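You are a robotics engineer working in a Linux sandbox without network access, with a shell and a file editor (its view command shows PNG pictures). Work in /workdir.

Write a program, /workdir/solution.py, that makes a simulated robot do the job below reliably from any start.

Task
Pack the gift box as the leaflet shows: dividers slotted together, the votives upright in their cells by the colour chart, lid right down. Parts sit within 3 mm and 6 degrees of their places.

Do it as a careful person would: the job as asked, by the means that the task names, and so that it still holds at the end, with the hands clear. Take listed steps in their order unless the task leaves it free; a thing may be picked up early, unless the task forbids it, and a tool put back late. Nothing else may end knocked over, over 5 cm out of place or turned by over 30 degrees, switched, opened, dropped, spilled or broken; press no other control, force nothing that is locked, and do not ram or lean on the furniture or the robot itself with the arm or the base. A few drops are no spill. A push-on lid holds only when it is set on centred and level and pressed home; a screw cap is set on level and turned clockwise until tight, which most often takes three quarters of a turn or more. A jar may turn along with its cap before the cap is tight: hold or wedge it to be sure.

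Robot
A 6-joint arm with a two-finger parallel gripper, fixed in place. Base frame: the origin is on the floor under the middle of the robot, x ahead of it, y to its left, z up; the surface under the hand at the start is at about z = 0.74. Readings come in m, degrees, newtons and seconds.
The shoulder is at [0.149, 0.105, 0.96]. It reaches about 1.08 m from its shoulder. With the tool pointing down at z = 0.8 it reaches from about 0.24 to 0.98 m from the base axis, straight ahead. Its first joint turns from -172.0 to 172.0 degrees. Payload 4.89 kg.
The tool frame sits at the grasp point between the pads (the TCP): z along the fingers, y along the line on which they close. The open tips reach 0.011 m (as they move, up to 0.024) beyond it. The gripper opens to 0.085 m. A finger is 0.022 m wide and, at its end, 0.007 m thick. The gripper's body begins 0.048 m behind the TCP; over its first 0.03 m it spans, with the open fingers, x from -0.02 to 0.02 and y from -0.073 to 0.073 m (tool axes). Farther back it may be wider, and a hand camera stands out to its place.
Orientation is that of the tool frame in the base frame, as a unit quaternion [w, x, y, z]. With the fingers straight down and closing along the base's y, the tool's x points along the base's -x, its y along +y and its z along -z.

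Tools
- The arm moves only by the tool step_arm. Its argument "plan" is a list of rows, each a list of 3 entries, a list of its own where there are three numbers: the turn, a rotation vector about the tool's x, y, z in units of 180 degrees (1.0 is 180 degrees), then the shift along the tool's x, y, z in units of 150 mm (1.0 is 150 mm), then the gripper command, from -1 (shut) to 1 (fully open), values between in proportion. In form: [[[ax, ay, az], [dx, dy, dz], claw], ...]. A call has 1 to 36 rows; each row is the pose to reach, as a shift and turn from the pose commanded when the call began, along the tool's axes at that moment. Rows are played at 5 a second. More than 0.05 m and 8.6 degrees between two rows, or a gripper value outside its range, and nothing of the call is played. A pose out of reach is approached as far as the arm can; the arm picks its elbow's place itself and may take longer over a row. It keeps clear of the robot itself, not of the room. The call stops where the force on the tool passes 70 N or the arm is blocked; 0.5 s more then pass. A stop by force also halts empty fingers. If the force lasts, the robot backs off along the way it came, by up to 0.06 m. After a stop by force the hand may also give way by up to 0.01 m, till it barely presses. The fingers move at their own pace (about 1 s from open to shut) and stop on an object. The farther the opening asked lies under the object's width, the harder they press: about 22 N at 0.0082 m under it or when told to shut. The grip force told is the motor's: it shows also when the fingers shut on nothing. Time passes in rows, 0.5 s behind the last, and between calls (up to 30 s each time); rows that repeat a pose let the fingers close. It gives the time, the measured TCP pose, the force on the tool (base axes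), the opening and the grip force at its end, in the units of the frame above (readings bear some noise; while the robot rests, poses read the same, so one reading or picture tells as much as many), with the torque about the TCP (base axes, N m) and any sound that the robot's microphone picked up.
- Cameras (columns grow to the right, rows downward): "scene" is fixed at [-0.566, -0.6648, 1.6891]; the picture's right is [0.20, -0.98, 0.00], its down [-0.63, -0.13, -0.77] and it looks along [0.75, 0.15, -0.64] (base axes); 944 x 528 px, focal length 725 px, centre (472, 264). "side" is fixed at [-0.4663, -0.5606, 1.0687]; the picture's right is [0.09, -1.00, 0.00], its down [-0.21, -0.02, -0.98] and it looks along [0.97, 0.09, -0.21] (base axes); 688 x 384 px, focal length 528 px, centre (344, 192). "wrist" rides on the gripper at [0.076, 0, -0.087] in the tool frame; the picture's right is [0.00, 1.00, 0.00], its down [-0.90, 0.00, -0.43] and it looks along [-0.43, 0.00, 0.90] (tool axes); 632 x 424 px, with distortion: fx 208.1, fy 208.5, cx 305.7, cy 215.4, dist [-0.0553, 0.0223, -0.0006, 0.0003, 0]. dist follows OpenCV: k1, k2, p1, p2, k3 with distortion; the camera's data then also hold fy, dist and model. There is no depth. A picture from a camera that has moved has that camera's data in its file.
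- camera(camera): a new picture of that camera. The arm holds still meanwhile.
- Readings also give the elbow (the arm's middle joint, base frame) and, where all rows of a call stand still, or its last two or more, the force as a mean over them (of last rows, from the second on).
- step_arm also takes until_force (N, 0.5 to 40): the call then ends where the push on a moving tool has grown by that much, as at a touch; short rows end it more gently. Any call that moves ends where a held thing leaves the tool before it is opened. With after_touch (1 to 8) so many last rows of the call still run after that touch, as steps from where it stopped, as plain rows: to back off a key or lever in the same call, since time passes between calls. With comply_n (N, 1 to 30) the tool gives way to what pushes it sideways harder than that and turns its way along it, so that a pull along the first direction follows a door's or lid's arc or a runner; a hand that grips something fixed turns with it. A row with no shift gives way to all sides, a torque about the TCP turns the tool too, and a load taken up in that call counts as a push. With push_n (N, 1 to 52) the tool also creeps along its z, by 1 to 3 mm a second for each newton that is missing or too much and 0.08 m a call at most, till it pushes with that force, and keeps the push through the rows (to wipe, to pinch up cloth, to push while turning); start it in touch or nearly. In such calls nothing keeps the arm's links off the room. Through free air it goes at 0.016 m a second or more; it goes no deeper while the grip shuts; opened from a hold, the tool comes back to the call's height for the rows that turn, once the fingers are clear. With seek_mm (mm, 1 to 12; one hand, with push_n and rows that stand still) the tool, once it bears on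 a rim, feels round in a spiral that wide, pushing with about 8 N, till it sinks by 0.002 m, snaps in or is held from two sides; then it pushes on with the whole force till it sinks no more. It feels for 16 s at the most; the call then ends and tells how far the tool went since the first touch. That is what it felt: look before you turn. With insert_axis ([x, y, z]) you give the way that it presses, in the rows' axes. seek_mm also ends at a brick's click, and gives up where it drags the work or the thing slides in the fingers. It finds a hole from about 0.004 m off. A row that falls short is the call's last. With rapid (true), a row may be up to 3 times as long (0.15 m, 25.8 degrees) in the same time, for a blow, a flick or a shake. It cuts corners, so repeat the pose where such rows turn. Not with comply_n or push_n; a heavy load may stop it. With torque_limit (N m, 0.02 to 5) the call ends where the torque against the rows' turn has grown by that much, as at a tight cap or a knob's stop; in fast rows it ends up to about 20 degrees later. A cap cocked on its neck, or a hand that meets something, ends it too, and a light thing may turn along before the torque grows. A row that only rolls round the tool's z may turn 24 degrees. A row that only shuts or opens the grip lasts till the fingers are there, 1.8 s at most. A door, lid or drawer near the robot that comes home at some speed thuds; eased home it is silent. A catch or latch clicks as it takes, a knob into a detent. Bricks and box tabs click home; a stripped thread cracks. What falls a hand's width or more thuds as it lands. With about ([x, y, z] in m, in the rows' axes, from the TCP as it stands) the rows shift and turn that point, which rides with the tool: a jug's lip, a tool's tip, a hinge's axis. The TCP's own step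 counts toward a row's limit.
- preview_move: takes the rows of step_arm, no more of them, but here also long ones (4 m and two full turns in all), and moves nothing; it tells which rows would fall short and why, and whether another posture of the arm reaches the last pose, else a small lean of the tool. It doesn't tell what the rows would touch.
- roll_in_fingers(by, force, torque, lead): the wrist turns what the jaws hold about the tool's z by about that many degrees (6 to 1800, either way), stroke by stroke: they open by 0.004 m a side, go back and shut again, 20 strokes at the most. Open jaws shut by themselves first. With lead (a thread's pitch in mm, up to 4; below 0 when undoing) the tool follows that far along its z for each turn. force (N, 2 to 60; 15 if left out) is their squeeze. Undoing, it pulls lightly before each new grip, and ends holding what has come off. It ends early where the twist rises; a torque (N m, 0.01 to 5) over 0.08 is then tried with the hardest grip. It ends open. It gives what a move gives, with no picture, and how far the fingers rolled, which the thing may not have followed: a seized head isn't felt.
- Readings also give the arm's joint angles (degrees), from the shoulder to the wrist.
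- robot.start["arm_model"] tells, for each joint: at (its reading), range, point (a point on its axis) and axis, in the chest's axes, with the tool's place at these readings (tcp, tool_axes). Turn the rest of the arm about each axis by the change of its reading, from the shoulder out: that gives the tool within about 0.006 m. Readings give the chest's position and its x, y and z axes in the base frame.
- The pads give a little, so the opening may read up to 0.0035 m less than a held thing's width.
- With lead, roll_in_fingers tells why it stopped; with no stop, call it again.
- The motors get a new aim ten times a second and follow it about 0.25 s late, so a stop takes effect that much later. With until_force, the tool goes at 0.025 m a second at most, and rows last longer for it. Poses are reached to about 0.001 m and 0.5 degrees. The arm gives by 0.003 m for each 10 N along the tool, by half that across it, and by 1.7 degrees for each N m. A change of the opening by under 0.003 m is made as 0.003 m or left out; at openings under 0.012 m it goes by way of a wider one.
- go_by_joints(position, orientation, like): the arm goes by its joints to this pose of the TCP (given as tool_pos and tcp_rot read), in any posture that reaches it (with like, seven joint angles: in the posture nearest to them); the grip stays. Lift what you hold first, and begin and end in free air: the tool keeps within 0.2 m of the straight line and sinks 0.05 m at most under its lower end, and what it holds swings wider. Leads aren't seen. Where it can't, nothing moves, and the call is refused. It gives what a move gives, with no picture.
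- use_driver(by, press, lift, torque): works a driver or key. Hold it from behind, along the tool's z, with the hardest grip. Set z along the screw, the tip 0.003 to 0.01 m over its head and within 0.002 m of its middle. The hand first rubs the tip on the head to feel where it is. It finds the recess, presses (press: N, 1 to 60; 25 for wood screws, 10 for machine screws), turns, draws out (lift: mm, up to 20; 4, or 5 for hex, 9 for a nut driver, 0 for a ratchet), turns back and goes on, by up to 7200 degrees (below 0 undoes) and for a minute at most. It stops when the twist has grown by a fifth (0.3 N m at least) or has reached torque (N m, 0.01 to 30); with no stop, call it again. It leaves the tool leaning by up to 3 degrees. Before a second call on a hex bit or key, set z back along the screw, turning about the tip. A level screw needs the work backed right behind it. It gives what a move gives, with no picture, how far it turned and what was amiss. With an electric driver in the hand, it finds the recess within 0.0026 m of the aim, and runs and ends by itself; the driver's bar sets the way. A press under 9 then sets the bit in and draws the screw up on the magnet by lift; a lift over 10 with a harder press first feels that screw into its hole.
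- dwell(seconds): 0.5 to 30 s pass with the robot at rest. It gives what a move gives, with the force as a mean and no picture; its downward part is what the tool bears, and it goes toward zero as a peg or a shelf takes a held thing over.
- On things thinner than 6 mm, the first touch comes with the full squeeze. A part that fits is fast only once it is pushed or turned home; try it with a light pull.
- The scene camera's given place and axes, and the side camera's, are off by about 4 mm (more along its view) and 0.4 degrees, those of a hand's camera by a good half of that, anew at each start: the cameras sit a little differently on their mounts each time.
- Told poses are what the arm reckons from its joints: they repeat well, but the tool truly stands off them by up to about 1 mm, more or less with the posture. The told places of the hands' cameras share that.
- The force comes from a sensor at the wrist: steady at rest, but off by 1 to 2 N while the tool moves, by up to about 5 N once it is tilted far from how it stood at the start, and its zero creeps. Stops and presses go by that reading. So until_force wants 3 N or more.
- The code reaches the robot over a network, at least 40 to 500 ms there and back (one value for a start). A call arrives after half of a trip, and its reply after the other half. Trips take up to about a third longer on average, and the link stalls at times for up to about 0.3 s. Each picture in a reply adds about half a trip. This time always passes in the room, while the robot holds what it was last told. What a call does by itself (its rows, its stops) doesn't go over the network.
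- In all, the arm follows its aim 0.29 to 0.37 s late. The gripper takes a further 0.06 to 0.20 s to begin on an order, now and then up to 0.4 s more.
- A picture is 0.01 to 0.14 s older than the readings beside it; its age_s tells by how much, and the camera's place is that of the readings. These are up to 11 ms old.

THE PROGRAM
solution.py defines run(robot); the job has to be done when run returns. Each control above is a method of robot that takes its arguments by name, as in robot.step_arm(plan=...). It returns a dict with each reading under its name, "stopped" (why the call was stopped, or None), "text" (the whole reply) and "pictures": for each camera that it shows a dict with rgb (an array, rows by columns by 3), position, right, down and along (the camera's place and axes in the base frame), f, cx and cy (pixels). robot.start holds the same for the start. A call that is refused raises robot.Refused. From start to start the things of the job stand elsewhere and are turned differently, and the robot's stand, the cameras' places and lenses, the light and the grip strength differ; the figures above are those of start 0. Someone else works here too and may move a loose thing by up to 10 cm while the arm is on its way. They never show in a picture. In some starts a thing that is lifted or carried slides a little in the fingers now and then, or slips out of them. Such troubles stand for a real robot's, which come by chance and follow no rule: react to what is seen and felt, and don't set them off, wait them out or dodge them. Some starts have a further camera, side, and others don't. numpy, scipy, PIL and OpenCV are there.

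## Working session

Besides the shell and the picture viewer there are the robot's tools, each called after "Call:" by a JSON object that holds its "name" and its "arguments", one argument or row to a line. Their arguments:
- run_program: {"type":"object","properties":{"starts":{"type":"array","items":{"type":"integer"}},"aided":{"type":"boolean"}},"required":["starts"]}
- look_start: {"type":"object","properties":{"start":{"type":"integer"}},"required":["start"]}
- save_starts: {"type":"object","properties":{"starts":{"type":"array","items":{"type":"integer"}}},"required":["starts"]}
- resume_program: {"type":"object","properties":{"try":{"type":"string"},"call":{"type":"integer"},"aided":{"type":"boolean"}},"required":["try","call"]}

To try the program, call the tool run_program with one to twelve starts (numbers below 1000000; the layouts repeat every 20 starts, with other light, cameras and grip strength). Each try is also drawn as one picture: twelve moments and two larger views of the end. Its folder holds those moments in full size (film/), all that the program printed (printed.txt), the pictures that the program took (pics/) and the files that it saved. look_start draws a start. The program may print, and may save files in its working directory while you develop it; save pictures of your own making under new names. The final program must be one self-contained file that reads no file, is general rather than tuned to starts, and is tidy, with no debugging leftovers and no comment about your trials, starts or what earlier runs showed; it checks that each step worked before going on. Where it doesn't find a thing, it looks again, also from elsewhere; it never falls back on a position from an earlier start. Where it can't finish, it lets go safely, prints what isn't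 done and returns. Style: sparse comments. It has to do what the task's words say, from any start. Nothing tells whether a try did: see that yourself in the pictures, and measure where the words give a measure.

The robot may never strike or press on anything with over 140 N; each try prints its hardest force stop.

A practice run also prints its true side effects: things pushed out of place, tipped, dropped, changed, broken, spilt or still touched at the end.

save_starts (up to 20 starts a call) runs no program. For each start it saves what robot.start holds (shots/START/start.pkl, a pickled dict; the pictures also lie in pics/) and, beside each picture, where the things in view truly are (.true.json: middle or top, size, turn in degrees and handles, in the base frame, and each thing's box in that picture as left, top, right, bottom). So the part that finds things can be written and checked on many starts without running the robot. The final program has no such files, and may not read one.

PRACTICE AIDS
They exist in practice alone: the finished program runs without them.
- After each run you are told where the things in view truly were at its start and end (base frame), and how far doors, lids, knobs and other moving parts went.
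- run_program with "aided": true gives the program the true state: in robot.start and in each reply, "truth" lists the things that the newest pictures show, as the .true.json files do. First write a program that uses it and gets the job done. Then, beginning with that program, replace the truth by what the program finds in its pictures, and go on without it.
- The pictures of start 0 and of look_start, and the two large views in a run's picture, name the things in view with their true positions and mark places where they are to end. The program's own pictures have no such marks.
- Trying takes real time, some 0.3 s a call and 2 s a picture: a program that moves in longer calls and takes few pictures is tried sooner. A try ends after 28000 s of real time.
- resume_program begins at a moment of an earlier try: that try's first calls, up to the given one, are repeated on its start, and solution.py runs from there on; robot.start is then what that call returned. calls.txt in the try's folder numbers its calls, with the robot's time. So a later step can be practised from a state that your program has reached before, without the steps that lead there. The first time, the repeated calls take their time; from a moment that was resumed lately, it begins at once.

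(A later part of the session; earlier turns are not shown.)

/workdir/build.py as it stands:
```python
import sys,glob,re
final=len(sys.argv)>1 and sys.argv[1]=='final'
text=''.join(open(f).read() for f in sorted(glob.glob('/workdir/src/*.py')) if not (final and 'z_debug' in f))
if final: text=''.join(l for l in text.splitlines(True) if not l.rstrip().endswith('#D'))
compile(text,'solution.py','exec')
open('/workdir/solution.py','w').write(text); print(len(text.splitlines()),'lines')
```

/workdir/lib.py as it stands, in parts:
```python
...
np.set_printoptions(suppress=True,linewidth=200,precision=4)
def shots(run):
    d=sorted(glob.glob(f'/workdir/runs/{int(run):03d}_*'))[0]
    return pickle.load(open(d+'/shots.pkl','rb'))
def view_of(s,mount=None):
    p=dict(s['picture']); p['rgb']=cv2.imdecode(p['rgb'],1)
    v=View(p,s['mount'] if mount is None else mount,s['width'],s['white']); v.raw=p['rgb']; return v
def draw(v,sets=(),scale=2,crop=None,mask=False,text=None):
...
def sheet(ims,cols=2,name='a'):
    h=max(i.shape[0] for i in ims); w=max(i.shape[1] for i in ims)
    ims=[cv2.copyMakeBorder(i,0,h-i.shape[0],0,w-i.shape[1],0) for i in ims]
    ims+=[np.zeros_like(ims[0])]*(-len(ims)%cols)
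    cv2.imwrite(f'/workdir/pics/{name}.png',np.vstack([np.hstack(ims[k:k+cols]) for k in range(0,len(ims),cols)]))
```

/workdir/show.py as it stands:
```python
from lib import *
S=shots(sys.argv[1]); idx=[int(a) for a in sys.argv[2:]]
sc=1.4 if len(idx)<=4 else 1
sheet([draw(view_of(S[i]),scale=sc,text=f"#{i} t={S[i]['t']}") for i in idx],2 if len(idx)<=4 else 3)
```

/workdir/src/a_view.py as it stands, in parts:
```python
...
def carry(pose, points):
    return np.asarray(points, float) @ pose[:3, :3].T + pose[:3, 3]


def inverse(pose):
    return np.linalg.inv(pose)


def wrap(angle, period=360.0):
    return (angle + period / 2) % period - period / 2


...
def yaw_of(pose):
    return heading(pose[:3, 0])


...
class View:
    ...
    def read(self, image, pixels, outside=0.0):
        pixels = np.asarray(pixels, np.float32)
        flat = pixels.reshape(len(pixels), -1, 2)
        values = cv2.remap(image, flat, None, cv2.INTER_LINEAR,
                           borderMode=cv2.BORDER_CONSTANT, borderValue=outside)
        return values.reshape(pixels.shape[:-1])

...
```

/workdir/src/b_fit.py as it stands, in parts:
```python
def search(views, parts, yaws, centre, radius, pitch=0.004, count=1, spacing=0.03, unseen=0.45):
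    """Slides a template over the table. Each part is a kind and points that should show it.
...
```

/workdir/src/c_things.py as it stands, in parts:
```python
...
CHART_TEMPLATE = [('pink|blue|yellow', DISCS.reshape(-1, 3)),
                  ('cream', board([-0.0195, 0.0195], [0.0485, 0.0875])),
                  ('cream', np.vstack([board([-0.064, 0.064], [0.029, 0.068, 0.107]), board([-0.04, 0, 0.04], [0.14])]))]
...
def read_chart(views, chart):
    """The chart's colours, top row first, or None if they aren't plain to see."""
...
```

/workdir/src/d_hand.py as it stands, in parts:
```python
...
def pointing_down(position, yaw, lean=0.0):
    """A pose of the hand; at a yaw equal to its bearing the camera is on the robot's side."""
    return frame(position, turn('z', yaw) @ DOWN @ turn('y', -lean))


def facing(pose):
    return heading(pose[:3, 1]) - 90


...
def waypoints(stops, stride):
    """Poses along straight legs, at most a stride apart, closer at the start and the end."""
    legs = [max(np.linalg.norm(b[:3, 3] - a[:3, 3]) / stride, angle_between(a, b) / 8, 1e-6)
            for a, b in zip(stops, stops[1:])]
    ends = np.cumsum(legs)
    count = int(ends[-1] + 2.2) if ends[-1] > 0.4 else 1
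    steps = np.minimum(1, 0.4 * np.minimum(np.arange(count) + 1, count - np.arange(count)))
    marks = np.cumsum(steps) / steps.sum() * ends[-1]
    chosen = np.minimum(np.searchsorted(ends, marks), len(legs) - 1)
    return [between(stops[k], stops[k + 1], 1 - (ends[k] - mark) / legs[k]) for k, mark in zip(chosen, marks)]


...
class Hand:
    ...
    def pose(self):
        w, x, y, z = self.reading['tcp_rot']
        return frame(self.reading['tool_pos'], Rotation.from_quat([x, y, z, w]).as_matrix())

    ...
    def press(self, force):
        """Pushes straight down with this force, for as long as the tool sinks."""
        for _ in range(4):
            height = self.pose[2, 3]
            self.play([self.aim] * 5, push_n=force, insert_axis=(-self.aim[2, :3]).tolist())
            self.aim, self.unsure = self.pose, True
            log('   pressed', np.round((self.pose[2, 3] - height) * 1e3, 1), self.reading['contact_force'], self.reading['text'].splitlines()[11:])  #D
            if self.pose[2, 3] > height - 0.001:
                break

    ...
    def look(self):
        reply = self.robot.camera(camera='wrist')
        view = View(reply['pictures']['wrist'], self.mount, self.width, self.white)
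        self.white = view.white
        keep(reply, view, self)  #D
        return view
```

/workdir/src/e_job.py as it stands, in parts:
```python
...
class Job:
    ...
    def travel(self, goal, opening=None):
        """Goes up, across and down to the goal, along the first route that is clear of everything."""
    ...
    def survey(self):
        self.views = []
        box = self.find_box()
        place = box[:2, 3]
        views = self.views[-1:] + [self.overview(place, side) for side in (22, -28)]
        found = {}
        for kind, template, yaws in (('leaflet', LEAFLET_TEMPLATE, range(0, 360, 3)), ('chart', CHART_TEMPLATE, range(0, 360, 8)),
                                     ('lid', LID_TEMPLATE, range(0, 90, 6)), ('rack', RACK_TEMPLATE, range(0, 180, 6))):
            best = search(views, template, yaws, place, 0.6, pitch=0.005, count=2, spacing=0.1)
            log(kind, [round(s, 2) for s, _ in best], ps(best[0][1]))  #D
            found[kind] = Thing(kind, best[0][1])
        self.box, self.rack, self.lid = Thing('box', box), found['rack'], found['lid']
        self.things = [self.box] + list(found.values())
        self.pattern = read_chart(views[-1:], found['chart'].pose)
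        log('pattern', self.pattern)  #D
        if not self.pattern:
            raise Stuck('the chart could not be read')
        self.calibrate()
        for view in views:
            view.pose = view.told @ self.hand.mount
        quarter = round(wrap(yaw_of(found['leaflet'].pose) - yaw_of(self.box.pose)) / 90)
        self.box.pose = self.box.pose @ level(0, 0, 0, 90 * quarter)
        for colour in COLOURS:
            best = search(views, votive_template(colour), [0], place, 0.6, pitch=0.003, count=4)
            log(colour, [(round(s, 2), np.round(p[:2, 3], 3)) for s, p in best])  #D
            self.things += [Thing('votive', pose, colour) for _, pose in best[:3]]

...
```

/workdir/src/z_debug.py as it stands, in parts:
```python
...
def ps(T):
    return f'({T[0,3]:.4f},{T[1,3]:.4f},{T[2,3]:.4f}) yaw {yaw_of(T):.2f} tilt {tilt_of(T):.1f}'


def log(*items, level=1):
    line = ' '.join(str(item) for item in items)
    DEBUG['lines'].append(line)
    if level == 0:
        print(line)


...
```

```bash
cd /workdir; cat > lib2.py <<'EOF'
EOF
python3 - <<'EOF'
s=open('/workdir/lib.py').read()
s=s.replace('''def shots(run):
    d=sorted(glob.glob(f'/workdir/runs/{int(run):03d}_*'))[0]
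    return pickle.load(open(d+'/shots.pkl','rb'))''','''def rundir(run):
    a,_,b=str(run).partition('.')
    return sorted(glob.glob(f'/workdir/runs/{int(a):03d}_start'+(b or '*')))[0]
def shots(run): return pickle.load(open(rundir(run)+'/shots.pkl','rb'))
def plays(run): return pickle.load(open(rundir(run)+'/plays.pkl','rb'))''')
open('/workdir/lib.py','w').write(s)
EOF
for s in 1 5 6; do grep -v '^   ' runs/008_start$s/log.txt; done; grep -E 'touched|pressed|seated|held|placed' runs/008_start3/log.txt | cut -c1-330 | sed -n '1,26p;54,70p'; tail -4 runs/008_start2/log.txt
python3 - <<'EOF'
import sys; sys.path.insert(0,'/workdir')
from lib import *
sheet([draw(view_of(shots(f'8.{s}')[i]),scale=1) for s in (1,5,6) for i in range(3)],3)
EOF
```

```text
box 0.74 (0.3710,-0.3700,0.7400) yaw 72.00 tilt 0.0
leaflet [0.85, 0.16] (0.5510,-0.5650,0.7400) yaw -135.00 tilt 0.0
chart [0.76, 0.3] (0.3760,-0.8300,0.7400) yaw -136.00 tilt 0.0
lid [0.71, 0.2] (0.6960,-0.0450,0.7400) yaw 84.00 tilt 0.0
rack [0.67, 0.09] (0.5410,-0.2200,0.7400) yaw 30.00 tilt 0.0
pattern None
box 0.76 (0.4580,-0.3170,0.7400) yaw 30.00 tilt 0.0
leaflet [0.79, 0.15] (0.6730,-0.3820,0.7400) yaw -147.00 tilt 0.0
chart [0.8, 0.26] (0.3080,-0.6770,0.7400) yaw -128.00 tilt 0.0
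lid [0.72, 0.22] (0.8130,-0.0920,0.7400) yaw 42.00 tilt 0.0
rack [0.79, 0.08] (0.5380,-0.0970,0.7400) yaw 36.00 tilt 0.0
pattern None
box 0.8 (0.5040,-0.4260,0.7400) yaw 66.00 tilt 0.0
leaflet [0.83, 0.12] (0.6590,-0.5310,0.7400) yaw -132.00 tilt 0.0
chart [0.7, 0.35] (0.4640,-0.8310,0.7400) yaw -120.00 tilt 0.0
lid [0.69, 0.2] (0.8640,-0.1110,0.7400) yaw 84.00 tilt 0.0
rack [0.82, 0.09] (0.6790,-0.2760,0.7400) yaw 30.00 tilt 0.0
pattern None
  held 0.98 [-0.5  0.   0. ] #11 [truth-est [-0.  -0.1 -0.7] yaw -0.0 tilt 0]
  touched [ 0.1 -0.2  0.6] [0.4, -0.9, 1.2]
   pressed -0.1 [-0.2, 0.0, 5.4] ['chest position: [-0.0002, 0.0001, 0.96]', 'chest axes: [[1.0, 0.0, 0.0001], [0.0, 1.0, -0.0001], [-0.0001, 0.0001, 1.0]]']
  seated [ 0.1 -0.2  0.5] [-0.2, 0.0, 5.4]
  placed #12 [truth-est [ 0.5 -0.3  0.1] yaw -0.2 tilt 0]
  held 0.97 [-0.7  0.   0. ] #16 [truth-est [-0.3 -0.   0.2] yaw 0.5 tilt 0]
  touched [-0.  -0.1  1. ] [-0.3, 0.1, 0.3]
   pressed -0.1 [-0.7, 0.9, 5.7] ['chest position: [-0.0002, 0.0001, 0.96]', 'chest axes: [[1.0, 0.0, 0.0001], [0.0, 1.0, -0.0001], [-0.0001, 0.0001, 1.0]]']
  seated [-0.  -0.2  0.9] [-0.7, 0.9, 5.7]
  placed #17 [truth-est [0.1 0.1 0.1] yaw -0.2 tilt 0]
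  held 1.0 [-0.5 -0.   0. ] #21 [truth-est [-0.1 -0.1 -0.6] yaw -0.2 tilt 180]
  touched [ 0.1 -0.1  0.5] [-0.1, 0.7, 1.4]
   pressed 0.0 [-1.0, 0.9, 6.5] ['chest position: [-0.0002, 0.0001, 0.96]', 'chest axes: [[1.0, 0.0, 0.0001], [0.0, 1.0, -0.0001], [-0.0001, 0.0001, 1.0]]']
  seated [ 0.1 -0.1  0.5] [-1.0, 0.9, 6.5]
  placed #22 [truth-est [-0.1 -0.4  0.1] yaw -0.1 tilt 180]
  held 0.99 [-0.8  0.  -0. ] #26 [truth-est [ 0.2 -0.4  0.2] yaw -0.0 tilt 180]
  touched [ 0.3 -0.2  0.3] [-0.5, -0.4, 0.5]
   pressed 0.0 [-1.0, 0.6, 5.7] ['chest position: [-0.0002, 0.0001, 0.96]', 'chest axes: [[1.0, 0.0, 0.0001], [0.0, 1.0, -0.0001], [-0.0001, 0.0001, 1.0]]']
  seated [ 0.4 -0.3  0.3] [-1.0, 0.6, 5.7]
  placed #27
  held 0.98 [-1.   0.   2.1] 1.8 0.0384 #31
  seated [-0.1 -0.   0.3] [0.0, -0.3, 1.1]
  placed #32 [truth-est [0.3 0.8 0.2] yaw 0.0 tilt 0]
  held 1.0 [-0.8 -0.   5.9] 1.0 0.038 #36 [truth-est [ 0.1 -1.4 -2.2] yaw 0.0 tilt 1]
  seated [ 0.7 -0.4 -2.1] [-0.6, -0.2, 0.6]
  placed #37 [truth-est [ 1.2 -0.8  0.2] yaw 0.0 tilt 0]
   shot 32
  box 1.0 shift [ 0.   0.1 -0.2] 0.0 #32 [truth-est [ 0.2 -0.9 -0.3] yaw -0.1 tilt 0]
  placed #32 [truth-est [ 0.6 -0.5  0.1] yaw 0.0 tilt 0]
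   route 0.033 [0]
```

View /workdir/pics/a.png

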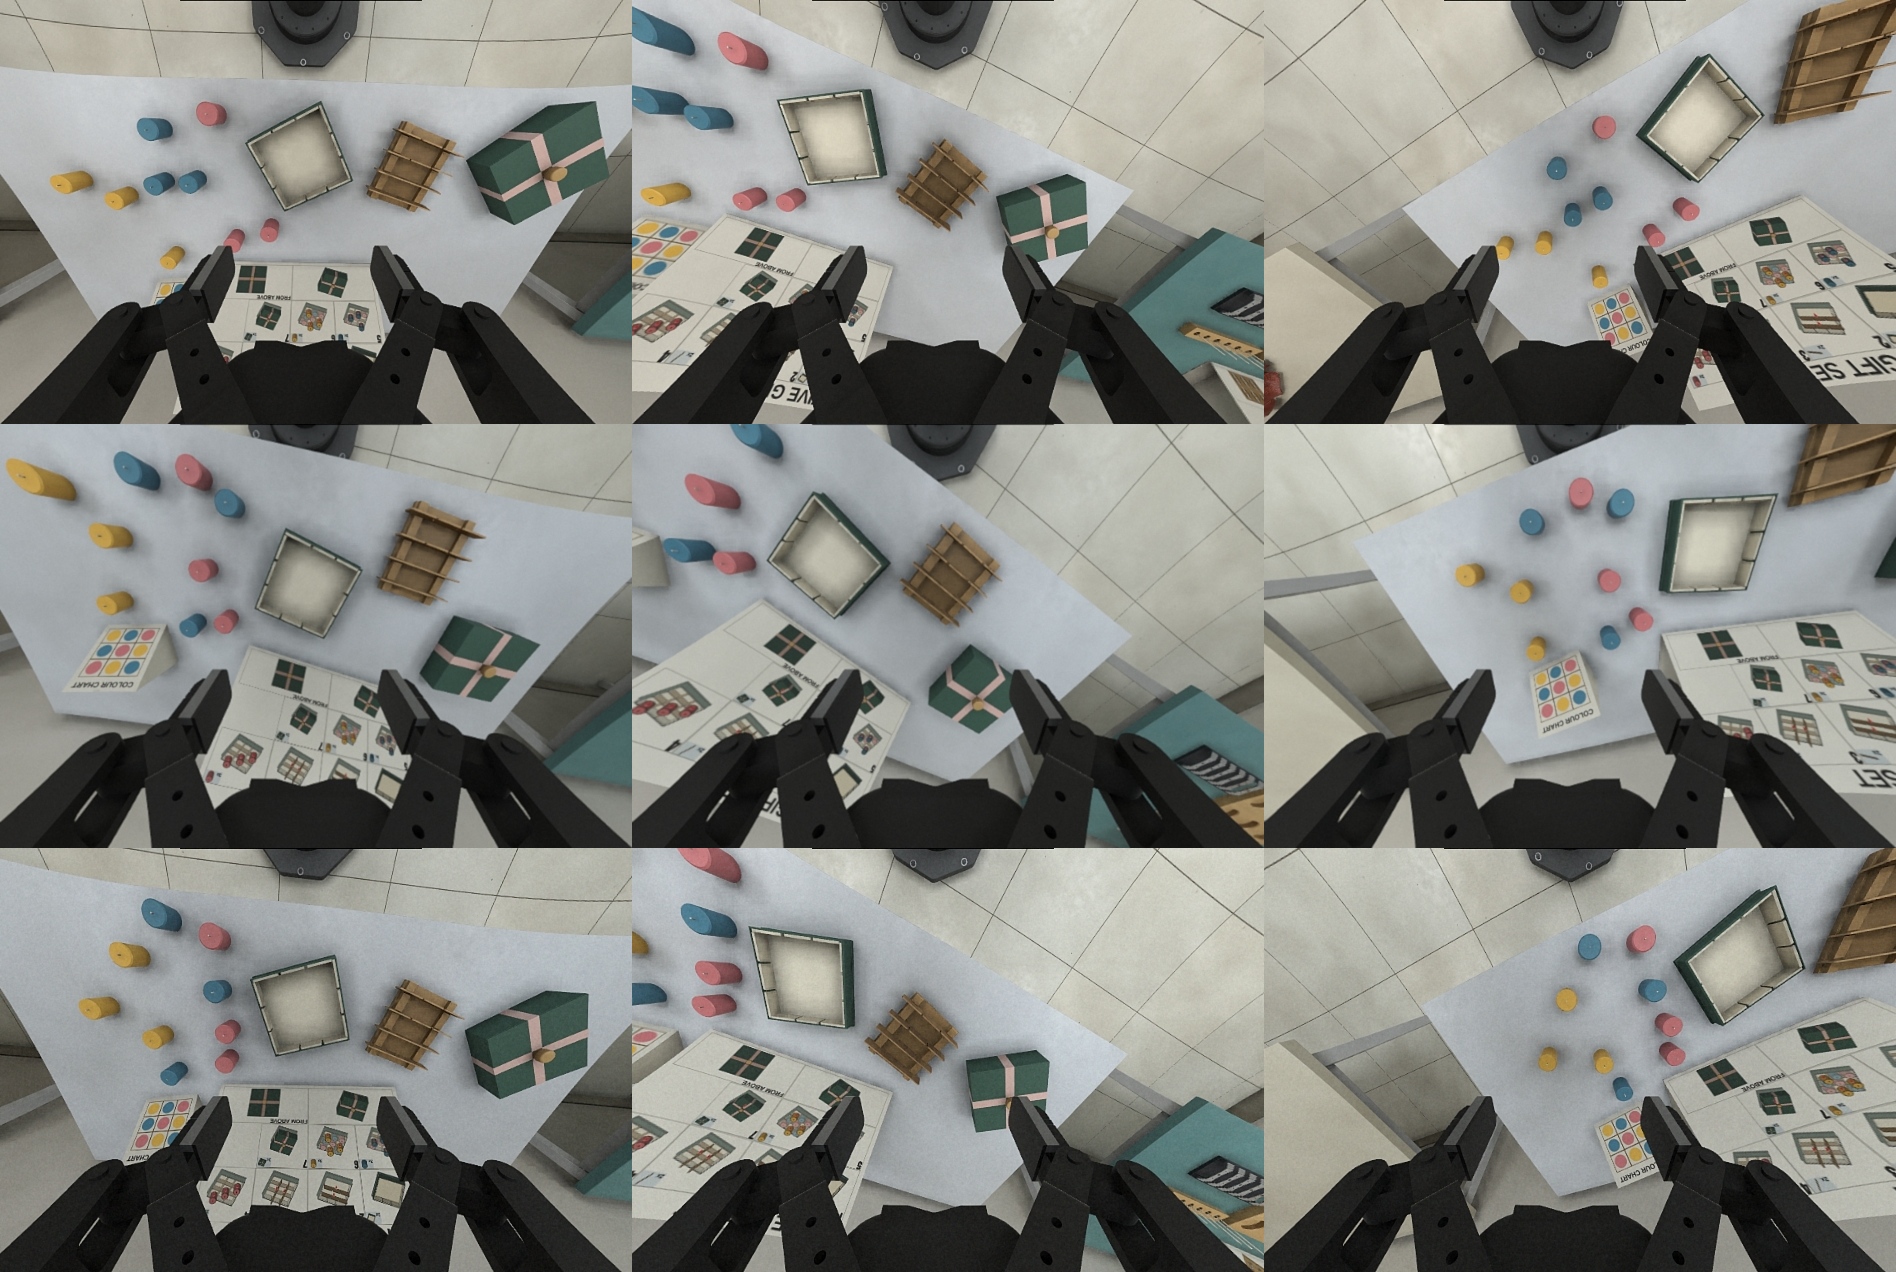

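```bash
cd /workdir && python3 - <<'EOF'
p='src/d_hand.py'; s=open(p).read()
s=s.replace("int(ends[-1] + 2.2)","int(ends[-1] + 2.6)")
s=s.replace(", self.reading['text'].splitlines()[11:]","")
open(p,'w').write(s)
p='src/e_job.py'; s=open(p).read()
s=s.replace('''        self.pattern = read_chart(views[-1:], found['chart'].pose)
''','''        chart = found['chart']
        self.travel(pointing_down(carry(chart.pose, (0, -0.1, 0.3)), yaw_of(chart.pose) + 90, 18))
        view = self.look()
        score, chart.pose = search([view], CHART_TEMPLATE, range(0, 360, 4), chart.pose[:2, 3], 0.12, pitch=0.003)[0]
        log('chart', round(score, 2), ps(chart.pose))  #D
        self.pattern = read_chart([view], chart.pose)
''')
open(p,'w').write(s)
EOF
python3 build.py; grep -E 'touched|pressed|seated|held|placed|lid|grip' runs/008_start3/log.txt | cut -c1-130 | sed -n '26,90p'
```

```text
973 lines
  grip 0.0384 35.9
  held 0.98 [-1.   0.   2.1] 1.8 0.0384 #31
  seated [-0.1 -0.   0.3] [0.0, -0.3, 1.1]
  placed #32 [truth-est [0.3 0.8 0.2] yaw 0.0 tilt 0]
  grip 0.0384 36.2
  held 1.0 [-0.8 -0.   5.9] 1.0 0.038 #36 [truth-est [ 0.1 -1.4 -2.2] yaw 0.0 tilt 1]
  seated [ 0.7 -0.4 -2.1] [-0.6, -0.2, 0.6]
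  placed #37 [truth-est [ 1.2 -0.8  0.2] yaw 0.0 tilt 0]
  grip 0.0384 35.5
  held 0.75 [-1.2 -0.   3.3] 2.6 0.038 #41 [truth-est [ 2.  -0.7 -3. ] yaw 0.0 tilt 0]
  seated [-0.3 -0.2  0.2] [0.2, -0.2, 1.4]
  placed #42 [truth-est [-0.   0.   0.1] yaw 0.0 tilt 0]
  grip 0.038 34.9
  held 1.0 [-0.7  0.   2.8] 2.8 0.038 #46 [truth-est [ 1.6  0.4 -2.3] yaw 0.0 tilt 0]
  seated [ 0.4 -0.1  0.5] [0.6, -0.1, 1.5]
  placed #47 [truth-est [0.7 0.3 0.1] yaw 0.0 tilt 0]
  grip 0.0384 35.8
  held 1.0 [-0.7  0.   2.5] 2.3 0.0384 #51 [truth-est [-0.4 -2.  -2.4] yaw 0.0 tilt 0]
  seated [ 0.3 -0.8  0.5] [-0.3, -0.2, 1.7]
  placed #52 [truth-est [ 0.7 -0.9  0.2] yaw 0.0 tilt 0]
  grip 0.038 35.1
  held 0.64 [-3.9  0.   2.9] 5.2 0.038 #56 [truth-est [ -0.1  -1.8 -12.7] yaw 0.0 tilt 1]
  seated [-0.4 -0.5 10.2] [-0.5, -0.5, 1.2]
  placed #57 [truth-est [-0.5 -1.1  0.1] yaw 0.0 tilt 0]
  grip 0.0384 35.2
  held 1.0 [-0.8  0.   2.9] 3.2 0.0384 #61 [truth-est [ 0.5 -2.6 -3.5] yaw 0.0 tilt 0]
  seated [ 0.3 -0.1  0.4] [-0.7, -0.4, 0.3]
  placed #62 [truth-est [ 1.2 -0.   0.2] yaw 0.0 tilt 0]
  grip 0.038 35.5
  held 0.96 [-0.8  0.   2.6] 2.4 0.038 #66 [truth-est [ 2.   0.1 -3.3] yaw 0.0 tilt 0]
  seated [ 0.  -0.2  0.1] [-0.6, 0.1, 1.4]
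  placed #67 [truth-est [0.5 0.7 0.2] yaw 0.0 tilt 0]
  grip 0.0384 34.5
  held 1.0 [-0.6  0.   3.1] 3.5 0.0384 #71 [truth-est [ 0.8 -3.2 -2.9] yaw 0.0 tilt 0]
  seated [ 0.4 -0.2  0.3] [-0.1, -0.7, 2.1]
  placed #72 [truth-est [ 1.2 -0.4  0.3] yaw 0.0 tilt 0]
lid 0 0.86 0.93 (0.7749,-0.0111,0.7410) yaw 21.20 tilt 0.0 #73 [truth-est [ 0.1  0.1 -1. ] yaw -0.2 tilt 0]
  grip 0.0256 35.9
  held 0.93 [ 0.1  0.2 -0. ] 0.3 0.0256 #76 [truth-est [ 0.   0.3 -0.6] yaw -0.2 tilt 0]
  touched [ 0.  -1.1  3.1] [0.2, -0.2, 1.5]
   pressed 0.0 [-0.6, 0.1, 5.9] ['chest position: [-0.0002, 0.0001, 0.96]', 'chest axes: [[1.0, 0.0, 0.0001], [0.0, 1.0, -0.0001],
   pressed 0.0 [-2.1, 2.8, 18.4] ['chest position: [-0.0004, 0.0002, 0.96]', 'chest axes: [[1.0, 0.0, 0.0003], [0.0, 1.0, -0.0003]
  seated [ 0.1 -1.2  3.1] [-2.1, 2.8, 18.4]
  placed 0.94 [0.1 0.7 9. ] 0.1 #77 [truth-est [ 0.3  0.1 -1.1] yaw -0.2 tilt 0]
```

Call:
{"name": "run_program", "arguments": {
  "starts": [1,5,6,7,8,9,10,11],
  "aided": true
}}

```text
start 1: the program ran to its end; ended at 345 s after 222 calls; force stops 0; side effects: none; picture: runs/009_start1/film.png
truly, at the start (base frame, m): gift box middle [0.372, -0.367, 0.76], turned 72.0 degrees; card divider middle [0.516, -0.163, 0.767], turned -153.0 degrees; card divider middle [0.534, -0.199, 0.767], turned -153.0 degrees; card divider middle [0.553, -0.234, 0.767], turned -153.0 degrees; card divider middle [0.571, -0.27, 0.767], turned -153.0 degrees; votive middle [0.199, -0.425, 0.768], turned -139.0 degrees; votive middle [0.435, -0.526, 0.768], turned 1.0 degrees; votive middle [0.397, -0.609, 0.768], turned -118.0 degrees; votive middle [0.138, -0.523, 0.768], turned 17.0 degrees; votive middle [0.246, -0.557, 0.768], turned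 148.0 degrees; votive middle [0.199, -0.613, 0.768], turned -98.0 degrees; votive middle [0.067, -0.745, 0.768], turned 64.0 degrees; votive middle [0.157, -0.703, 0.768], turned 175.0 degrees; votive middle [0.32, -0.764, 0.768], turned -25.0 degrees; gift lid middle [0.702, -0.037, 0.782], turned 86.0 degrees; divider rack middle [0.544, -0.216, 0.751], turned -153.0 degrees
truly, at the end (base frame, m): gift box middle [0.372, -0.368, 0.76], turned 72.0 degrees; card divider middle [0.349, -0.361, 0.763], turned 72.0 degrees; card divider middle [0.395, -0.376, 0.763], turned 72.0 degrees; card divider middle [0.365, -0.391, 0.763], turned 162.0 degrees; card divider middle [0.379, -0.346, 0.763], turned 162.0 degrees; votive middle [0.372, -0.368, 0.776], turned -122.0 degrees; votive middle [0.403, -0.428, 0.776], turned -2.0 degrees; votive middle [0.341, -0.308, 0.776], turned -109.0 degrees; votive middle [0.358, -0.413, 0.776], turned 44.0 degrees; votive middle [0.433, -0.338, 0.776], turned 167.0 degrees; votive middle [0.327, -0.354, 0.776], turned -74.0 degrees; votive middle [0.312, -0.399, 0.776], turned 100.0 degrees; votive middle [0.417, -0.382, 0.776], turned -156.0 degrees; votive middle [0.387, -0.323, 0.776], turned -6.0 degrees; gift lid middle [0.373, -0.369, 0.79], turned 72.0 degrees; divider rack middle [0.544, -0.216, 0.751], turned -153.0 degrees

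start 5: the program ran to its end; ended at 107 s after 58 calls; force stops 0; side effects: none; picture: runs/009_start5/film.png
truly, at the start (base frame, m): gift box middle [0.461, -0.317, 0.76], turned 30.0 degrees; card divider middle [0.506, -0.051, 0.767], turned -142.0 degrees; card divider middle [0.531, -0.083, 0.767], turned -142.0 degrees; card divider middle [0.556, -0.114, 0.767], turned -142.0 degrees; card divider middle [0.58, -0.146, 0.767], turned -142.0 degrees; votive middle [0.207, -0.359, 0.768], turned 46.0 degrees; votive middle [0.32, -0.456, 0.768], turned 55.0 degrees; votive middle [0.421, -0.492, 0.768], turned -92.0 degrees; votive middle [0.154, -0.433, 0.768], turned 54.0 degrees; votive middle [0.271, -0.341, 0.768], turned 42.0 degrees; votive middle [0.386, -0.558, 0.768], turned 76.0 degrees; votive middle [0.081, -0.567, 0.768], turned -12.0 degrees; votive middle [0.182, -0.551, 0.768], turned 172.0 degrees; votive middle [0.258, -0.655, 0.768], turned -86.0 degrees; gift lid middle [0.815, -0.091, 0.782], turned -140.0 degrees; colour chart middle [0.35, -0.711, 0.809], turned -124.0 degrees
truly, at the end (base frame, m): gift box middle [0.461, -0.317, 0.76], turned 30.0 degrees; card divider middle [0.449, -0.296, 0.763], turned -151.0 degrees; card divider middle [0.473, -0.337, 0.763], turned -150.0 degrees; card divider middle [0.556, -0.114, 0.767], turned -142.0 degrees; card divider middle [0.577, -0.148, 0.767], turned -142.0 degrees; votive middle [0.207, -0.359, 0.768], turned 46.0 degrees; votive middle [0.32, -0.456, 0.768], turned 55.0 degrees; votive middle [0.421, -0.492, 0.768], turned -92.0 degrees; votive middle [0.154, -0.433, 0.768], turned 54.0 degrees; votive middle [0.271, -0.341, 0.768], turned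 42.0 degrees; votive middle [0.386, -0.558, 0.768], turned 76.0 degrees; votive middle [0.081, -0.567, 0.768], turned -12.0 degrees; votive middle [0.182, -0.551, 0.768], turned 172.0 degrees; votive middle [0.258, -0.655, 0.768], turned -86.0 degrees; gift lid middle [0.815, -0.091, 0.782], turned -140.0 degrees; divider rack middle [0.543, -0.098, 0.751], turned -142.0 degrees
Not done: the arm was stopped on its way

start 6: the program ran to its end; ended at 377 s after 223 calls; force stops 0; side effects: none; picture: runs/009_start6/film.png
truly, at the start (base frame, m): gift box middle [0.504, -0.424, 0.76], turned 64.0 degrees; card divider middle [0.65, -0.224, 0.767], turned -152.0 degrees; card divider middle [0.669, -0.26, 0.767], turned -152.0 degrees; card divider middle [0.688, -0.295, 0.767], turned -152.0 degrees; card divider middle [0.707, -0.33, 0.767], turned -152.0 degrees; votive middle [0.314, -0.46, 0.768], turned -20.0 degrees; votive middle [0.441, -0.568, 0.768], turned 55.0 degrees; votive middle [0.484, -0.62, 0.768], turned -48.0 degrees; votive middle [0.236, -0.505, 0.768], turned 142.0 degrees; votive middle [0.375, -0.524, 0.768], turned 75.0 degrees; votive middle [0.427, -0.739, 0.768], turned -103.0 degrees; votive middle [0.233, -0.599, 0.768], turned 148.0 degrees; votive middle [0.242, -0.731, 0.768], turned 166.0 degrees; votive middle [0.353, -0.692, 0.768], turned 90.0 degrees; gift lid middle [0.858, -0.113, 0.782], turned -99.0 degrees
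truly, at the end (base frame, m): gift box middle [0.506, -0.425, 0.76], turned 64.0 degrees; card divider middle [0.527, -0.435, 0.763], turned 65.0 degrees; card divider middle [0.484, -0.414, 0.763], turned 64.0 degrees; card divider middle [0.516, -0.403, 0.763], turned 154.0 degrees; card divider middle [0.495, -0.446, 0.763], turned 154.0 degrees; votive middle [0.505, -0.423, 0.776], turned -20.0 degrees; votive middle [0.528, -0.488, 0.776], turned 52.0 degrees; votive middle [0.484, -0.361, 0.776], turned -52.0 degrees; votive middle [0.485, -0.468, 0.776], turned 151.0 degrees; votive middle [0.569, -0.403, 0.776], turned 74.0 degrees; votive middle [0.463, -0.404, 0.776], turned -98.0 degrees; votive middle [0.526, -0.381, 0.776], turned 161.0 degrees; votive middle [0.442, -0.447, 0.776], turned -177.0 degrees; votive middle [0.549, -0.445, 0.776], turned 98.0 degrees; gift lid middle [0.507, -0.424, 0.79], turned -116.0 degrees; divider rack middle [0.678, -0.277, 0.751], turned -152.0 degrees

start 7: the program ran to its end; ended at 332 s after 227 calls; force stops 0; side effects: none; picture: runs/009_start7/film.png
truly, at the start (base frame, m): gift box middle [0.587, -0.408, 0.76], turned -133.0 degrees; card divider middle [0.692, -0.235, 0.767], turned -147.0 degrees; card divider middle [0.714, -0.268, 0.767], turned -147.0 degrees; card divider middle [0.736, -0.302, 0.767], turned -147.0 degrees; card divider middle [0.758, -0.335, 0.767], turned -147.0 degrees; votive middle [0.424, -0.36, 0.768], turned -87.0 degrees; votive middle [0.408, -0.458, 0.768], turned -26.0 degrees; votive middle [0.536, -0.546, 0.768], turned -55.0 degrees; votive middle [0.308, -0.507, 0.768], turned -31.0 degrees; votive middle [0.403, -0.574, 0.768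], turned 115.0 degrees; votive middle [0.486, -0.63, 0.768], turned -161.0 degrees; votive middle [0.233, -0.68, 0.768], turned 128.0 degrees; votive middle [0.342, -0.661, 0.768], turned -176.0 degrees; votive middle [0.403, -0.73, 0.768], turned 132.0 degrees; gift lid middle [0.96, -0.189, 0.782], turned -132.0 degrees; divider rack middle [0.725, -0.285, 0.751], turned -147.0 degrees
truly, at the end (base frame, m): gift box middle [0.587, -0.407, 0.76], turned -133.0 degrees; card divider middle [0.569, -0.391, 0.763], turned 47.0 degrees; card divider middle [0.604, -0.424, 0.763], turned 47.0 degrees; card divider middle [0.603, -0.39, 0.763], turned 137.0 degrees; card divider middle [0.57, -0.424, 0.763], turned 137.0 degrees; votive middle [0.588, -0.407, 0.776], turned -120.0 degrees; votive middle [0.585, -0.341, 0.776], turned 39.0 degrees; votive middle [0.59, -0.475, 0.776], turned -82.0 degrees; votive middle [0.553, -0.375, 0.776], turned -46.0 degrees; votive middle [0.555, -0.443, 0.776], turned 97.0 degrees; votive middle [0.654, -0.406, 0.776], turned 174.0 degrees; votive middle [0.521, -0.41, 0.776], turned 126.0 degrees; votive middle [0.622, -0.44, 0.776], turned 174.0 degrees; votive middle [0.62, -0.372, 0.776], turned -150.0 degrees; gift lid middle [0.588, -0.407, 0.79], turned -133.0 degrees; divider rack middle [0.725, -0.285, 0.751], turned -147.0 degrees

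start 8: the program ran to its end; ended at 371 s after 227 calls; force stops 0; side effects: none; picture: runs/009_start8/film.png
truly, at the start (base frame, m): gift box middle [0.354, -0.313, 0.76], turned -2.0 degrees; card divider middle [0.465, -0.115, 0.767], turned -127.0 degrees; card divider middle [0.497, -0.139, 0.767], turned -127.0 degrees; card divider middle [0.529, -0.163, 0.767], turned -127.0 degrees; card divider middle [0.561, -0.187, 0.767], turned -127.0 degrees; votive middle [0.202, -0.376, 0.768], turned 47.0 degrees; votive middle [0.241, -0.461, 0.768], turned -165.0 degrees; votive middle [0.309, -0.507, 0.768], turned 4.0 degrees; votive middle [0.141, -0.414, 0.768], turned -168.0 degrees; votive middle [0.25, -0.577, 0.768], turned -116.0 degrees; votive middle [0.332, -0.626, 0.768], turned 21.0 degrees; votive middle [0.177, -0.514, 0.768], turned 10.0 degrees; votive middle [0.084, -0.476, 0.768], turned 59.0 degrees; votive middle [0.122, -0.552, 0.768], turned 134.0 degrees; gift lid middle [0.775, -0.075, 0.782], turned 142.0 degrees; colour chart middle [0.29, -0.767, 0.809], turned -139.0 degrees
truly, at the end (base frame, m): gift box middle [0.353, -0.316, 0.76], turned -2.0 degrees; card divider middle [0.377, -0.317, 0.763], turned 87.0 degrees; card divider middle [0.329, -0.315, 0.763], turned 87.0 degrees; card divider middle [0.352, -0.34, 0.763], turned 178.0 degrees; card divider middle [0.355, -0.292, 0.763], turned 178.0 degrees; votive middle [0.398, -0.366, 0.776], turned 92.0 degrees; votive middle [0.352, -0.316, 0.776], turned -135.0 degrees; votive middle [0.306, -0.267, 0.776], turned 31.0 degrees; votive middle [0.402, -0.271, 0.776], turned -129.0 degrees; votive middle [0.35, -0.365, 0.776], turned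 -82.0 degrees; votive middle [0.305, -0.314, 0.776], turned 51.0 degrees; votive middle [0.401, -0.319, 0.776], turned 64.0 degrees; votive middle [0.354, -0.27, 0.776], turned 101.0 degrees; votive middle [0.303, -0.362, 0.776], turned 179.0 degrees; gift lid middle [0.353, -0.316, 0.79], turned 87.0 degrees; divider rack middle [0.513, -0.151, 0.751], turned -127.0 degrees

start 9: the program ran to its end; ended at 354 s after 226 calls; force stops 0; side effects: none; picture: runs/009_start9/film.png
truly, at the start (base frame, m): gift box middle [0.445, -0.329, 0.76], turned 63.0 degrees; card divider middle [0.508, -0.097, 0.767], turned -141.0 degrees; card divider middle [0.533, -0.128, 0.767], turned -141.0 degrees; card divider middle [0.558, -0.159, 0.767], turned -141.0 degrees; card divider middle [0.583, -0.19, 0.767], turned -141.0 degrees; votive middle [0.298, -0.411, 0.768], turned -122.0 degrees; votive middle [0.366, -0.476, 0.768], turned -10.0 degrees; votive middle [0.436, -0.568, 0.768], turned -110.0 degrees; votive middle [0.233, -0.462, 0.768], turned 80.0 degrees; votive middle [0.272, -0.585, 0.768], turned -116.0 degrees; votive middle [0.35, -0.626, 0.768], turned 82.0 degrees; votive middle [0.14, -0.542, 0.768], turned 94.0 degrees; votive middle [0.202, -0.683, 0.768], turned 41.0 degrees; votive middle [0.286, -0.695, 0.768], turned -49.0 degrees; gift lid middle [0.822, -0.074, 0.782], turned 134.0 degrees
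truly, at the end (base frame, m): gift box middle [0.444, -0.33, 0.76], turned 63.0 degrees; card divider middle [0.423, -0.319, 0.763], turned 63.0 degrees; card divider middle [0.465, -0.341, 0.763], turned 63.0 degrees; card divider middle [0.434, -0.351, 0.763], turned 153.0 degrees; card divider middle [0.455, -0.309, 0.763], turned 153.0 degrees; votive middle [0.443, -0.33, 0.776], turned -125.0 degrees; votive middle [0.464, -0.394, 0.776], turned -14.0 degrees; votive middle [0.422, -0.266, 0.776], turned -114.0 degrees; votive middle [0.508, -0.31, 0.776], turned 86.0 degrees; votive middle [0.421, -0.372, 0.776], turned -108.0 degrees; votive middle [0.401, -0.309, 0.776], turned 94.0 degrees; votive middle [0.487, -0.351, 0.776], turned 112.0 degrees; votive middle [0.379, -0.35, 0.776], turned 58.0 degrees; votive middle [0.465, -0.288, 0.776], turned -39.0 degrees; gift lid middle [0.444, -0.329, 0.79], turned 63.0 degrees; divider rack middle [0.545, -0.143, 0.751], turned -141.0 degrees

start 10: the program ran to its end; ended at 392 s after 228 calls; force stops 0; side effects: none; picture: runs/009_start10/film.png
truly, at the start (base frame, m): gift box middle [0.448, -0.226, 0.76], turned -157.0 degrees; card divider middle [0.65, -0.082, 0.767], turned -144.0 degrees; card divider middle [0.674, -0.114, 0.767], turned -144.0 degrees; card divider middle [0.697, -0.146, 0.767], turned -144.0 degrees; card divider middle [0.721, -0.178, 0.767], turned -144.0 degrees; votive middle [0.267, -0.327, 0.768], turned -114.0 degrees; votive middle [0.372, -0.363, 0.768], turned 53.0 degrees; votive middle [0.517, -0.402, 0.768], turned 56.0 degrees; votive middle [0.221, -0.403, 0.768], turned -173.0 degrees; votive middle [0.326, -0.466, 0.768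], turned 84.0 degrees; votive middle [0.421, -0.436, 0.768], turned 90.0 degrees; votive middle [0.157, -0.497, 0.768], turned 64.0 degrees; votive middle [0.258, -0.538, 0.768], turned 148.0 degrees; votive middle [0.239, -0.615, 0.768], turned -174.0 degrees; gift lid middle [0.848, 0.049, 0.782], turned 175.0 degrees; colour chart middle [0.384, -0.667, 0.809], turned -154.0 degrees
truly, at the end (base frame, m): gift box middle [0.448, -0.224, 0.76], turned -157.0 degrees; card divider middle [0.439, -0.202, 0.763], turned -157.0 degrees; card divider middle [0.458, -0.246, 0.763], turned -157.0 degrees; card divider middle [0.426, -0.233, 0.763], turned 113.0 degrees; card divider middle [0.47, -0.215, 0.763], turned 113.0 degrees; votive middle [0.474, -0.162, 0.776], turned -73.0 degrees; votive middle [0.424, -0.286, 0.776], turned 106.0 degrees; votive middle [0.449, -0.223, 0.776], turned 87.0 degrees; votive middle [0.43, -0.181, 0.776], turned -119.0 degrees; votive middle [0.406, -0.242, 0.776], turned 132.0 degrees; votive middle [0.511, -0.249, 0.776], turned 129.0 degrees; votive middle [0.492, -0.206, 0.776], turned 130.0 degrees; votive middle [0.468, -0.268, 0.776], turned -154.0 degrees; votive middle [0.387, -0.199, 0.776], turned -113.0 degrees; gift lid middle [0.449, -0.225, 0.79], turned 113.0 degrees; divider rack middle [0.685, -0.13, 0.751], turned -143.0 degrees

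start 11: the program ran to its end; ended at 336 s after 222 calls; force stops 0; side effects: none; picture: runs/009_start11/film.png
truly, at the start (base frame, m): gift box middle [0.606, -0.364, 0.76], turned -54.0 degrees; card divider middle [0.692, -0.189, 0.767], turned -135.0 degrees; card divider middle [0.72, -0.217, 0.767], turned -135.0 degrees; card divider middle [0.748, -0.245, 0.767], turned -135.0 degrees; card divider middle [0.777, -0.274, 0.767], turned -135.0 degrees; votive middle [0.381, -0.357, 0.768], turned -134.0 degrees; votive middle [0.46, -0.495, 0.768], turned -156.0 degrees; votive middle [0.594, -0.551, 0.768], turned -75.0 degrees; votive middle [0.338, -0.444, 0.768], turned 43.0 degrees; votive middle [0.391, -0.528, 0.768], turned -165.0 degrees; votive middle [0.48, -0.629, 0.768], turned -32.0 degrees; votive middle [0.288, -0.529, 0.768], turned -24.0 degrees; votive middle [0.313, -0.605, 0.768], turned -132.0 degrees; votive middle [0.39, -0.677, 0.768], turned -62.0 degrees; gift lid middle [0.891, 0.037, 0.782], turned -61.0 degrees; divider rack middle [0.734, -0.231, 0.751], turned -135.0 degrees
truly, at the end (base frame, m): gift box middle [0.607, -0.364, 0.76], turned -54.0 degrees; card divider middle [0.592, -0.344, 0.763], turned -144.0 degrees; card divider middle [0.62, -0.383, 0.763], turned -144.0 degrees; card divider middle [0.626, -0.35, 0.763], turned 126.0 degrees; card divider middle [0.587, -0.378, 0.763], turned 126.0 degrees; votive middle [0.617, -0.297, 0.776], turned -86.0 degrees; votive middle [0.607, -0.364, 0.776], turned -103.0 degrees; votive middle [0.596, -0.431, 0.776], turned -26.0 degrees; votive middle [0.569, -0.392, 0.776], turned 101.0 degrees; votive middle [0.673, -0.375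, 0.776], turned -106.0 degrees; votive middle [0.579, -0.326, 0.776], turned 26.0 degrees; votive middle [0.634, -0.403, 0.776], turned 42.0 degrees; votive middle [0.646, -0.337, 0.776], turned -64.0 degrees; votive middle [0.54, -0.353, 0.776], turned 3.0 degrees; gift lid middle [0.607, -0.364, 0.79], turned -144.0 degrees; divider rack middle [0.734, -0.231, 0.751], turned -135.0 degrees
```

```bash
cd /workdir; tail -14 runs/009_start5/log.txt | cut -c1-230; python3 - <<'EOF'
import sys; sys.path.insert(0,'/workdir')
from lib import *
P=plays('9.5'); print(P[-1]['text']); 
for p in P[-4:]: print(p['t'],[ (t['centre'],t['yaw'],t['tilt']) for t in p['truth'] if t['name']=='card divider'])
EOF
python3 show.py 9.5 -4 -3 -2 -1
```

```text
  placed #18 [truth-est [ 0.8 -0.4  0.2] yaw -0.4 tilt 0]
   route 0.036 [0]
   play 8 {} 94.8 (0.5796,-0.1445,0.8461) yaw -141.93 tilt 179.7 miss [ 0.   0.2 -0.9] 0.35 [-0.3, -0.6, -0.8] 0.028 
   shot 19
card 1.0 (0.5796,-0.1457,0.7528) yaw 37.97 tilt 0.0 #19 [truth-est [ 0.4 -0.3 -0.8] yaw 0.0 tilt 180]
   play 4 {} 97.1 (0.5799,-0.1457,0.8165) yaw -142.08 tilt 179.8 miss [ 0.3 -0.  -0.3] 0.23 [-0.4, -0.3, -0.5] 0.028 
   play 6 {'until_force': 4.0} 99.6 (0.5799,-0.1459,0.7868) yaw -142.08 tilt 179.7 miss [ 0.3 -0.2 -0. ] 0.26 [1.1, -0.2, -0.7] 0.028 
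   shot 20
   play 2 {} 102.2 (0.5799,-0.1459,0.7869) yaw -142.08 tilt 179.7 miss [ 0.2 -0.1  0.1] 0.15 [1.0, 0.1, -0.6] 0.0024 
  grip 0.0024 19.6
   shot 21
   play 5 {} 104.8 (0.5798,-0.1462,0.8119) yaw -142.08 tilt 179.7 miss [ 0.  -0.4  0.1] 0.09 [0.3, 0.0, -0.7] 0.0024 
   route 0.034 [0]
   play 17 {} 106.5 (0.5519,-0.1819,0.8461) yaw -161.25 tilt 179.7 miss [112.9 146.3  22.3] 79.39 [-0.4, -0.4, -0.6] 0.0 stopped in row 5: the held thing left the tool; the commanded pose is 
t: 106.5
tool_pos: [0.5519, -0.1819, 0.8461]
tcp_rot: [0.002, -0.163, 0.987, 0.001]
contact_force: [-0.4, -0.4, -0.6]
torque: [0.07, -0.03, 0.0]
gripper_width: 0.0
gripper_force: 19.6
joint angles: [-35.2, 17.7, 0.0, 117.2, 134.9, 89.8, -53.9]
elbow: [0.1701, -0.069, 1.365]
joints allow a turn about the tool's z of: [220.0, -120.0]
chest position: [0.0, 0.0002, 0.96]
chest axes: [[1.0, 0.0, 0.0], [0.0, 1.0, -0.0001], [0.0, 0.0001, 1.0]]
stopped in row 5: the held thing left the tool; the commanded pose is now the measured one
99.6 [([0.449, -0.296, 0.763], -151.0, 0), ([0.473, -0.337, 0.763], -150.0, 0), ([0.556, -0.114, 0.767], -142.0, 180), ([0.58, -0.146, 0.767], -142.0, 180)]
102.2 [([0.449, -0.296, 0.763], -151.0, 0), ([0.473, -0.337, 0.763], -150.0, 0), ([0.556, -0.114, 0.767], -142.0, 180), ([0.58, -0.146, 0.767], -142.0, 180)]
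104.8 [([0.449, -0.296, 0.763], -151.0, 0), ([0.473, -0.337, 0.763], -150.0, 0), ([0.556, -0.114, 0.767], -142.0, 180), ([0.58, -0.146, 0.792], -142.0, 180)]
106.5 [([0.449, -0.296, 0.763], -151.0, 0), ([0.473, -0.337, 0.763], -150.0, 0), ([0.556, -0.114, 0.767], -142.0, 180), ([0.577, -0.148, 0.767], -142.0, 178)]
```

```bash
cd /workdir && cat > slides.py <<'EOF'
from lib import *
# in-hand truth: part centre in the tool frame, from the grip to the release
for run in sys.argv[1:]:
  for d in sorted(glob.glob(f'runs/{int(run):03d}_*')):
    P=pickle.load(open(d+'/plays.pkl','rb')); L=open(d+'/log.txt').read().splitlines()
    ref=None; out=[]; n=0
    for p in P:
        if not p['truth']: continue
        grip='gripper_force' ; f=float(p['text'].split('gripper_force: ')[1].split()[0])
        if f>6:
            t=min(p['truth'],key=lambda t:np.linalg.norm(np.array(t['centre'])-carry(p['pose'],[0,0,.02])))
            loc=carry(inverse(p['pose']),t['centre'])*1e3; tilt=min(t['tilt'],180-t['tilt']); yaw=wrap(t['yaw']-facing(p['pose']))
            if ref is None: ref=(loc,tilt,yaw); n+=1
            elif np.linalg.norm(loc-ref[0])>1.9 or abs(tilt-ref[1])>1 or abs(wrap(yaw-ref[2]))>2:
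                out.append(f"{n}:{t['name'][:6]} t={p['t']} d={np.round(loc-ref[0],0)} tilt {tilt} dyaw {wrap(yaw-ref[2]):.0f} w={p['width']}"); ref=(loc,tilt,yaw)
        else: ref=None
    print(d,n,'grips'); [print('   ',o) for o in out]
    for p in P:
        for l in p['text'].splitlines():
            if any(w in l for w in ('sound','thud','click','left','slip','heard')): print('    !',p['t'],l)
EOF
python3 slides.py 8 9
```

```text
runs/008_start1 0 grips
runs/008_start2 4 grips
    1:card d t=40.1 d=[-0.  0.  1.] tilt 2 dyaw 0 w=0.0025
    1:card d t=45.8 d=[-0.  0. -0.] tilt 0 dyaw -1 w=0.0025
    4:votive t=131.8 d=[ 0. -0.  8.] tilt 0 dyaw -114 w=0.0384
runs/008_start3 13 grips
    4:votive t=155.7 d=[-0. -0.  8.] tilt 0 dyaw -52 w=0.0384
    5:votive t=170.2 d=[ 0. -0. -4.] tilt 1 dyaw -4 w=0.038
    6:votive t=191.4 d=[ 0. -1. -0.] tilt 0 dyaw 7 w=0.038
    9:votive t=253.3 d=[ 0. -0. 10.] tilt 1 dyaw -2 w=0.038
runs/008_start4 13 grips
    4:votive t=142.5 d=[-1. -0.  8.] tilt 0 dyaw -156 w=0.0384
runs/008_start5 0 grips
runs/008_start6 0 grips
runs/009_start1 13 grips
    3:card d t=123.5 d=[-1. -1.  2.] tilt 0 dyaw 0 w=0.0023
    4:votive t=148.2 d=[-0. -0. -0.] tilt 0 dyaw -5 w=0.0383
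runs/009_start10 13 grips
    4:card d t=140.9 d=[-0. -1. -0.] tilt 3 dyaw -1 w=0.0026
    4:card d t=142.8 d=[0. 1. 0.] tilt 5 dyaw 0 w=0.0026
    4:votive t=170.8 d=[-1. -0.  8.] tilt 0 dyaw -52 w=0.0384
    6:votive t=209.9 d=[ 1.  1. -0.] tilt 0 dyaw -3 w=0.0384
runs/009_start11 13 grips
runs/009_start5 3 grips
    3:card d t=106.5 d=[-34.  24.  59.] tilt 2 dyaw 19 w=0.0
    ! 106.5 stopped in row 5: the held thing left the tool; the commanded pose is now the measured one
runs/009_start6 14 grips
runs/009_start7 14 grips
    8:votive t=200.8 d=[-0.  0. -1.] tilt 0 dyaw -4 w=0.0385
    13:votive t=298.3 d=[-0. -1. -3.] tilt 0 dyaw -1 w=0.0374
    14:gift l t=319.4 d=[ 1. -2. -0.] tilt 4 dyaw 0 w=0.0255
    14:gift l t=321.0 d=[-0.  0.  1.] tilt 1 dyaw 1 w=0.0255
runs/009_start8 14 grips
    1:card d t=53.8 d=[-0.  2. -0.] tilt 4 dyaw -1 w=0.0024
    1:card d t=57.5 d=[ 0. -0. -1.] tilt 6 dyaw 0 w=0.0024
    1:card d t=61.2 d=[-1. -0. -0.] tilt 4 dyaw 0 w=0.0024
    2:card d t=85.4 d=[-1.  2.  0.] tilt 0 dyaw -0 w=0.0024
    2:card d t=88.2 d=[ 0. -0. -1.] tilt 8 dyaw 0 w=0.0024
    12:votive t=311.9 d=[ 0.  1. -0.] tilt 0 dyaw -5 w=0.0381
runs/009_start9 13 grips
    4:votive t=157.0 d=[ 1. -0.  7.] tilt 0 dyaw -122 w=0.0381
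    9:votive t=254.2 d=[-1. -1. -1.] tilt 0 dyaw 8 w=0.0381
```

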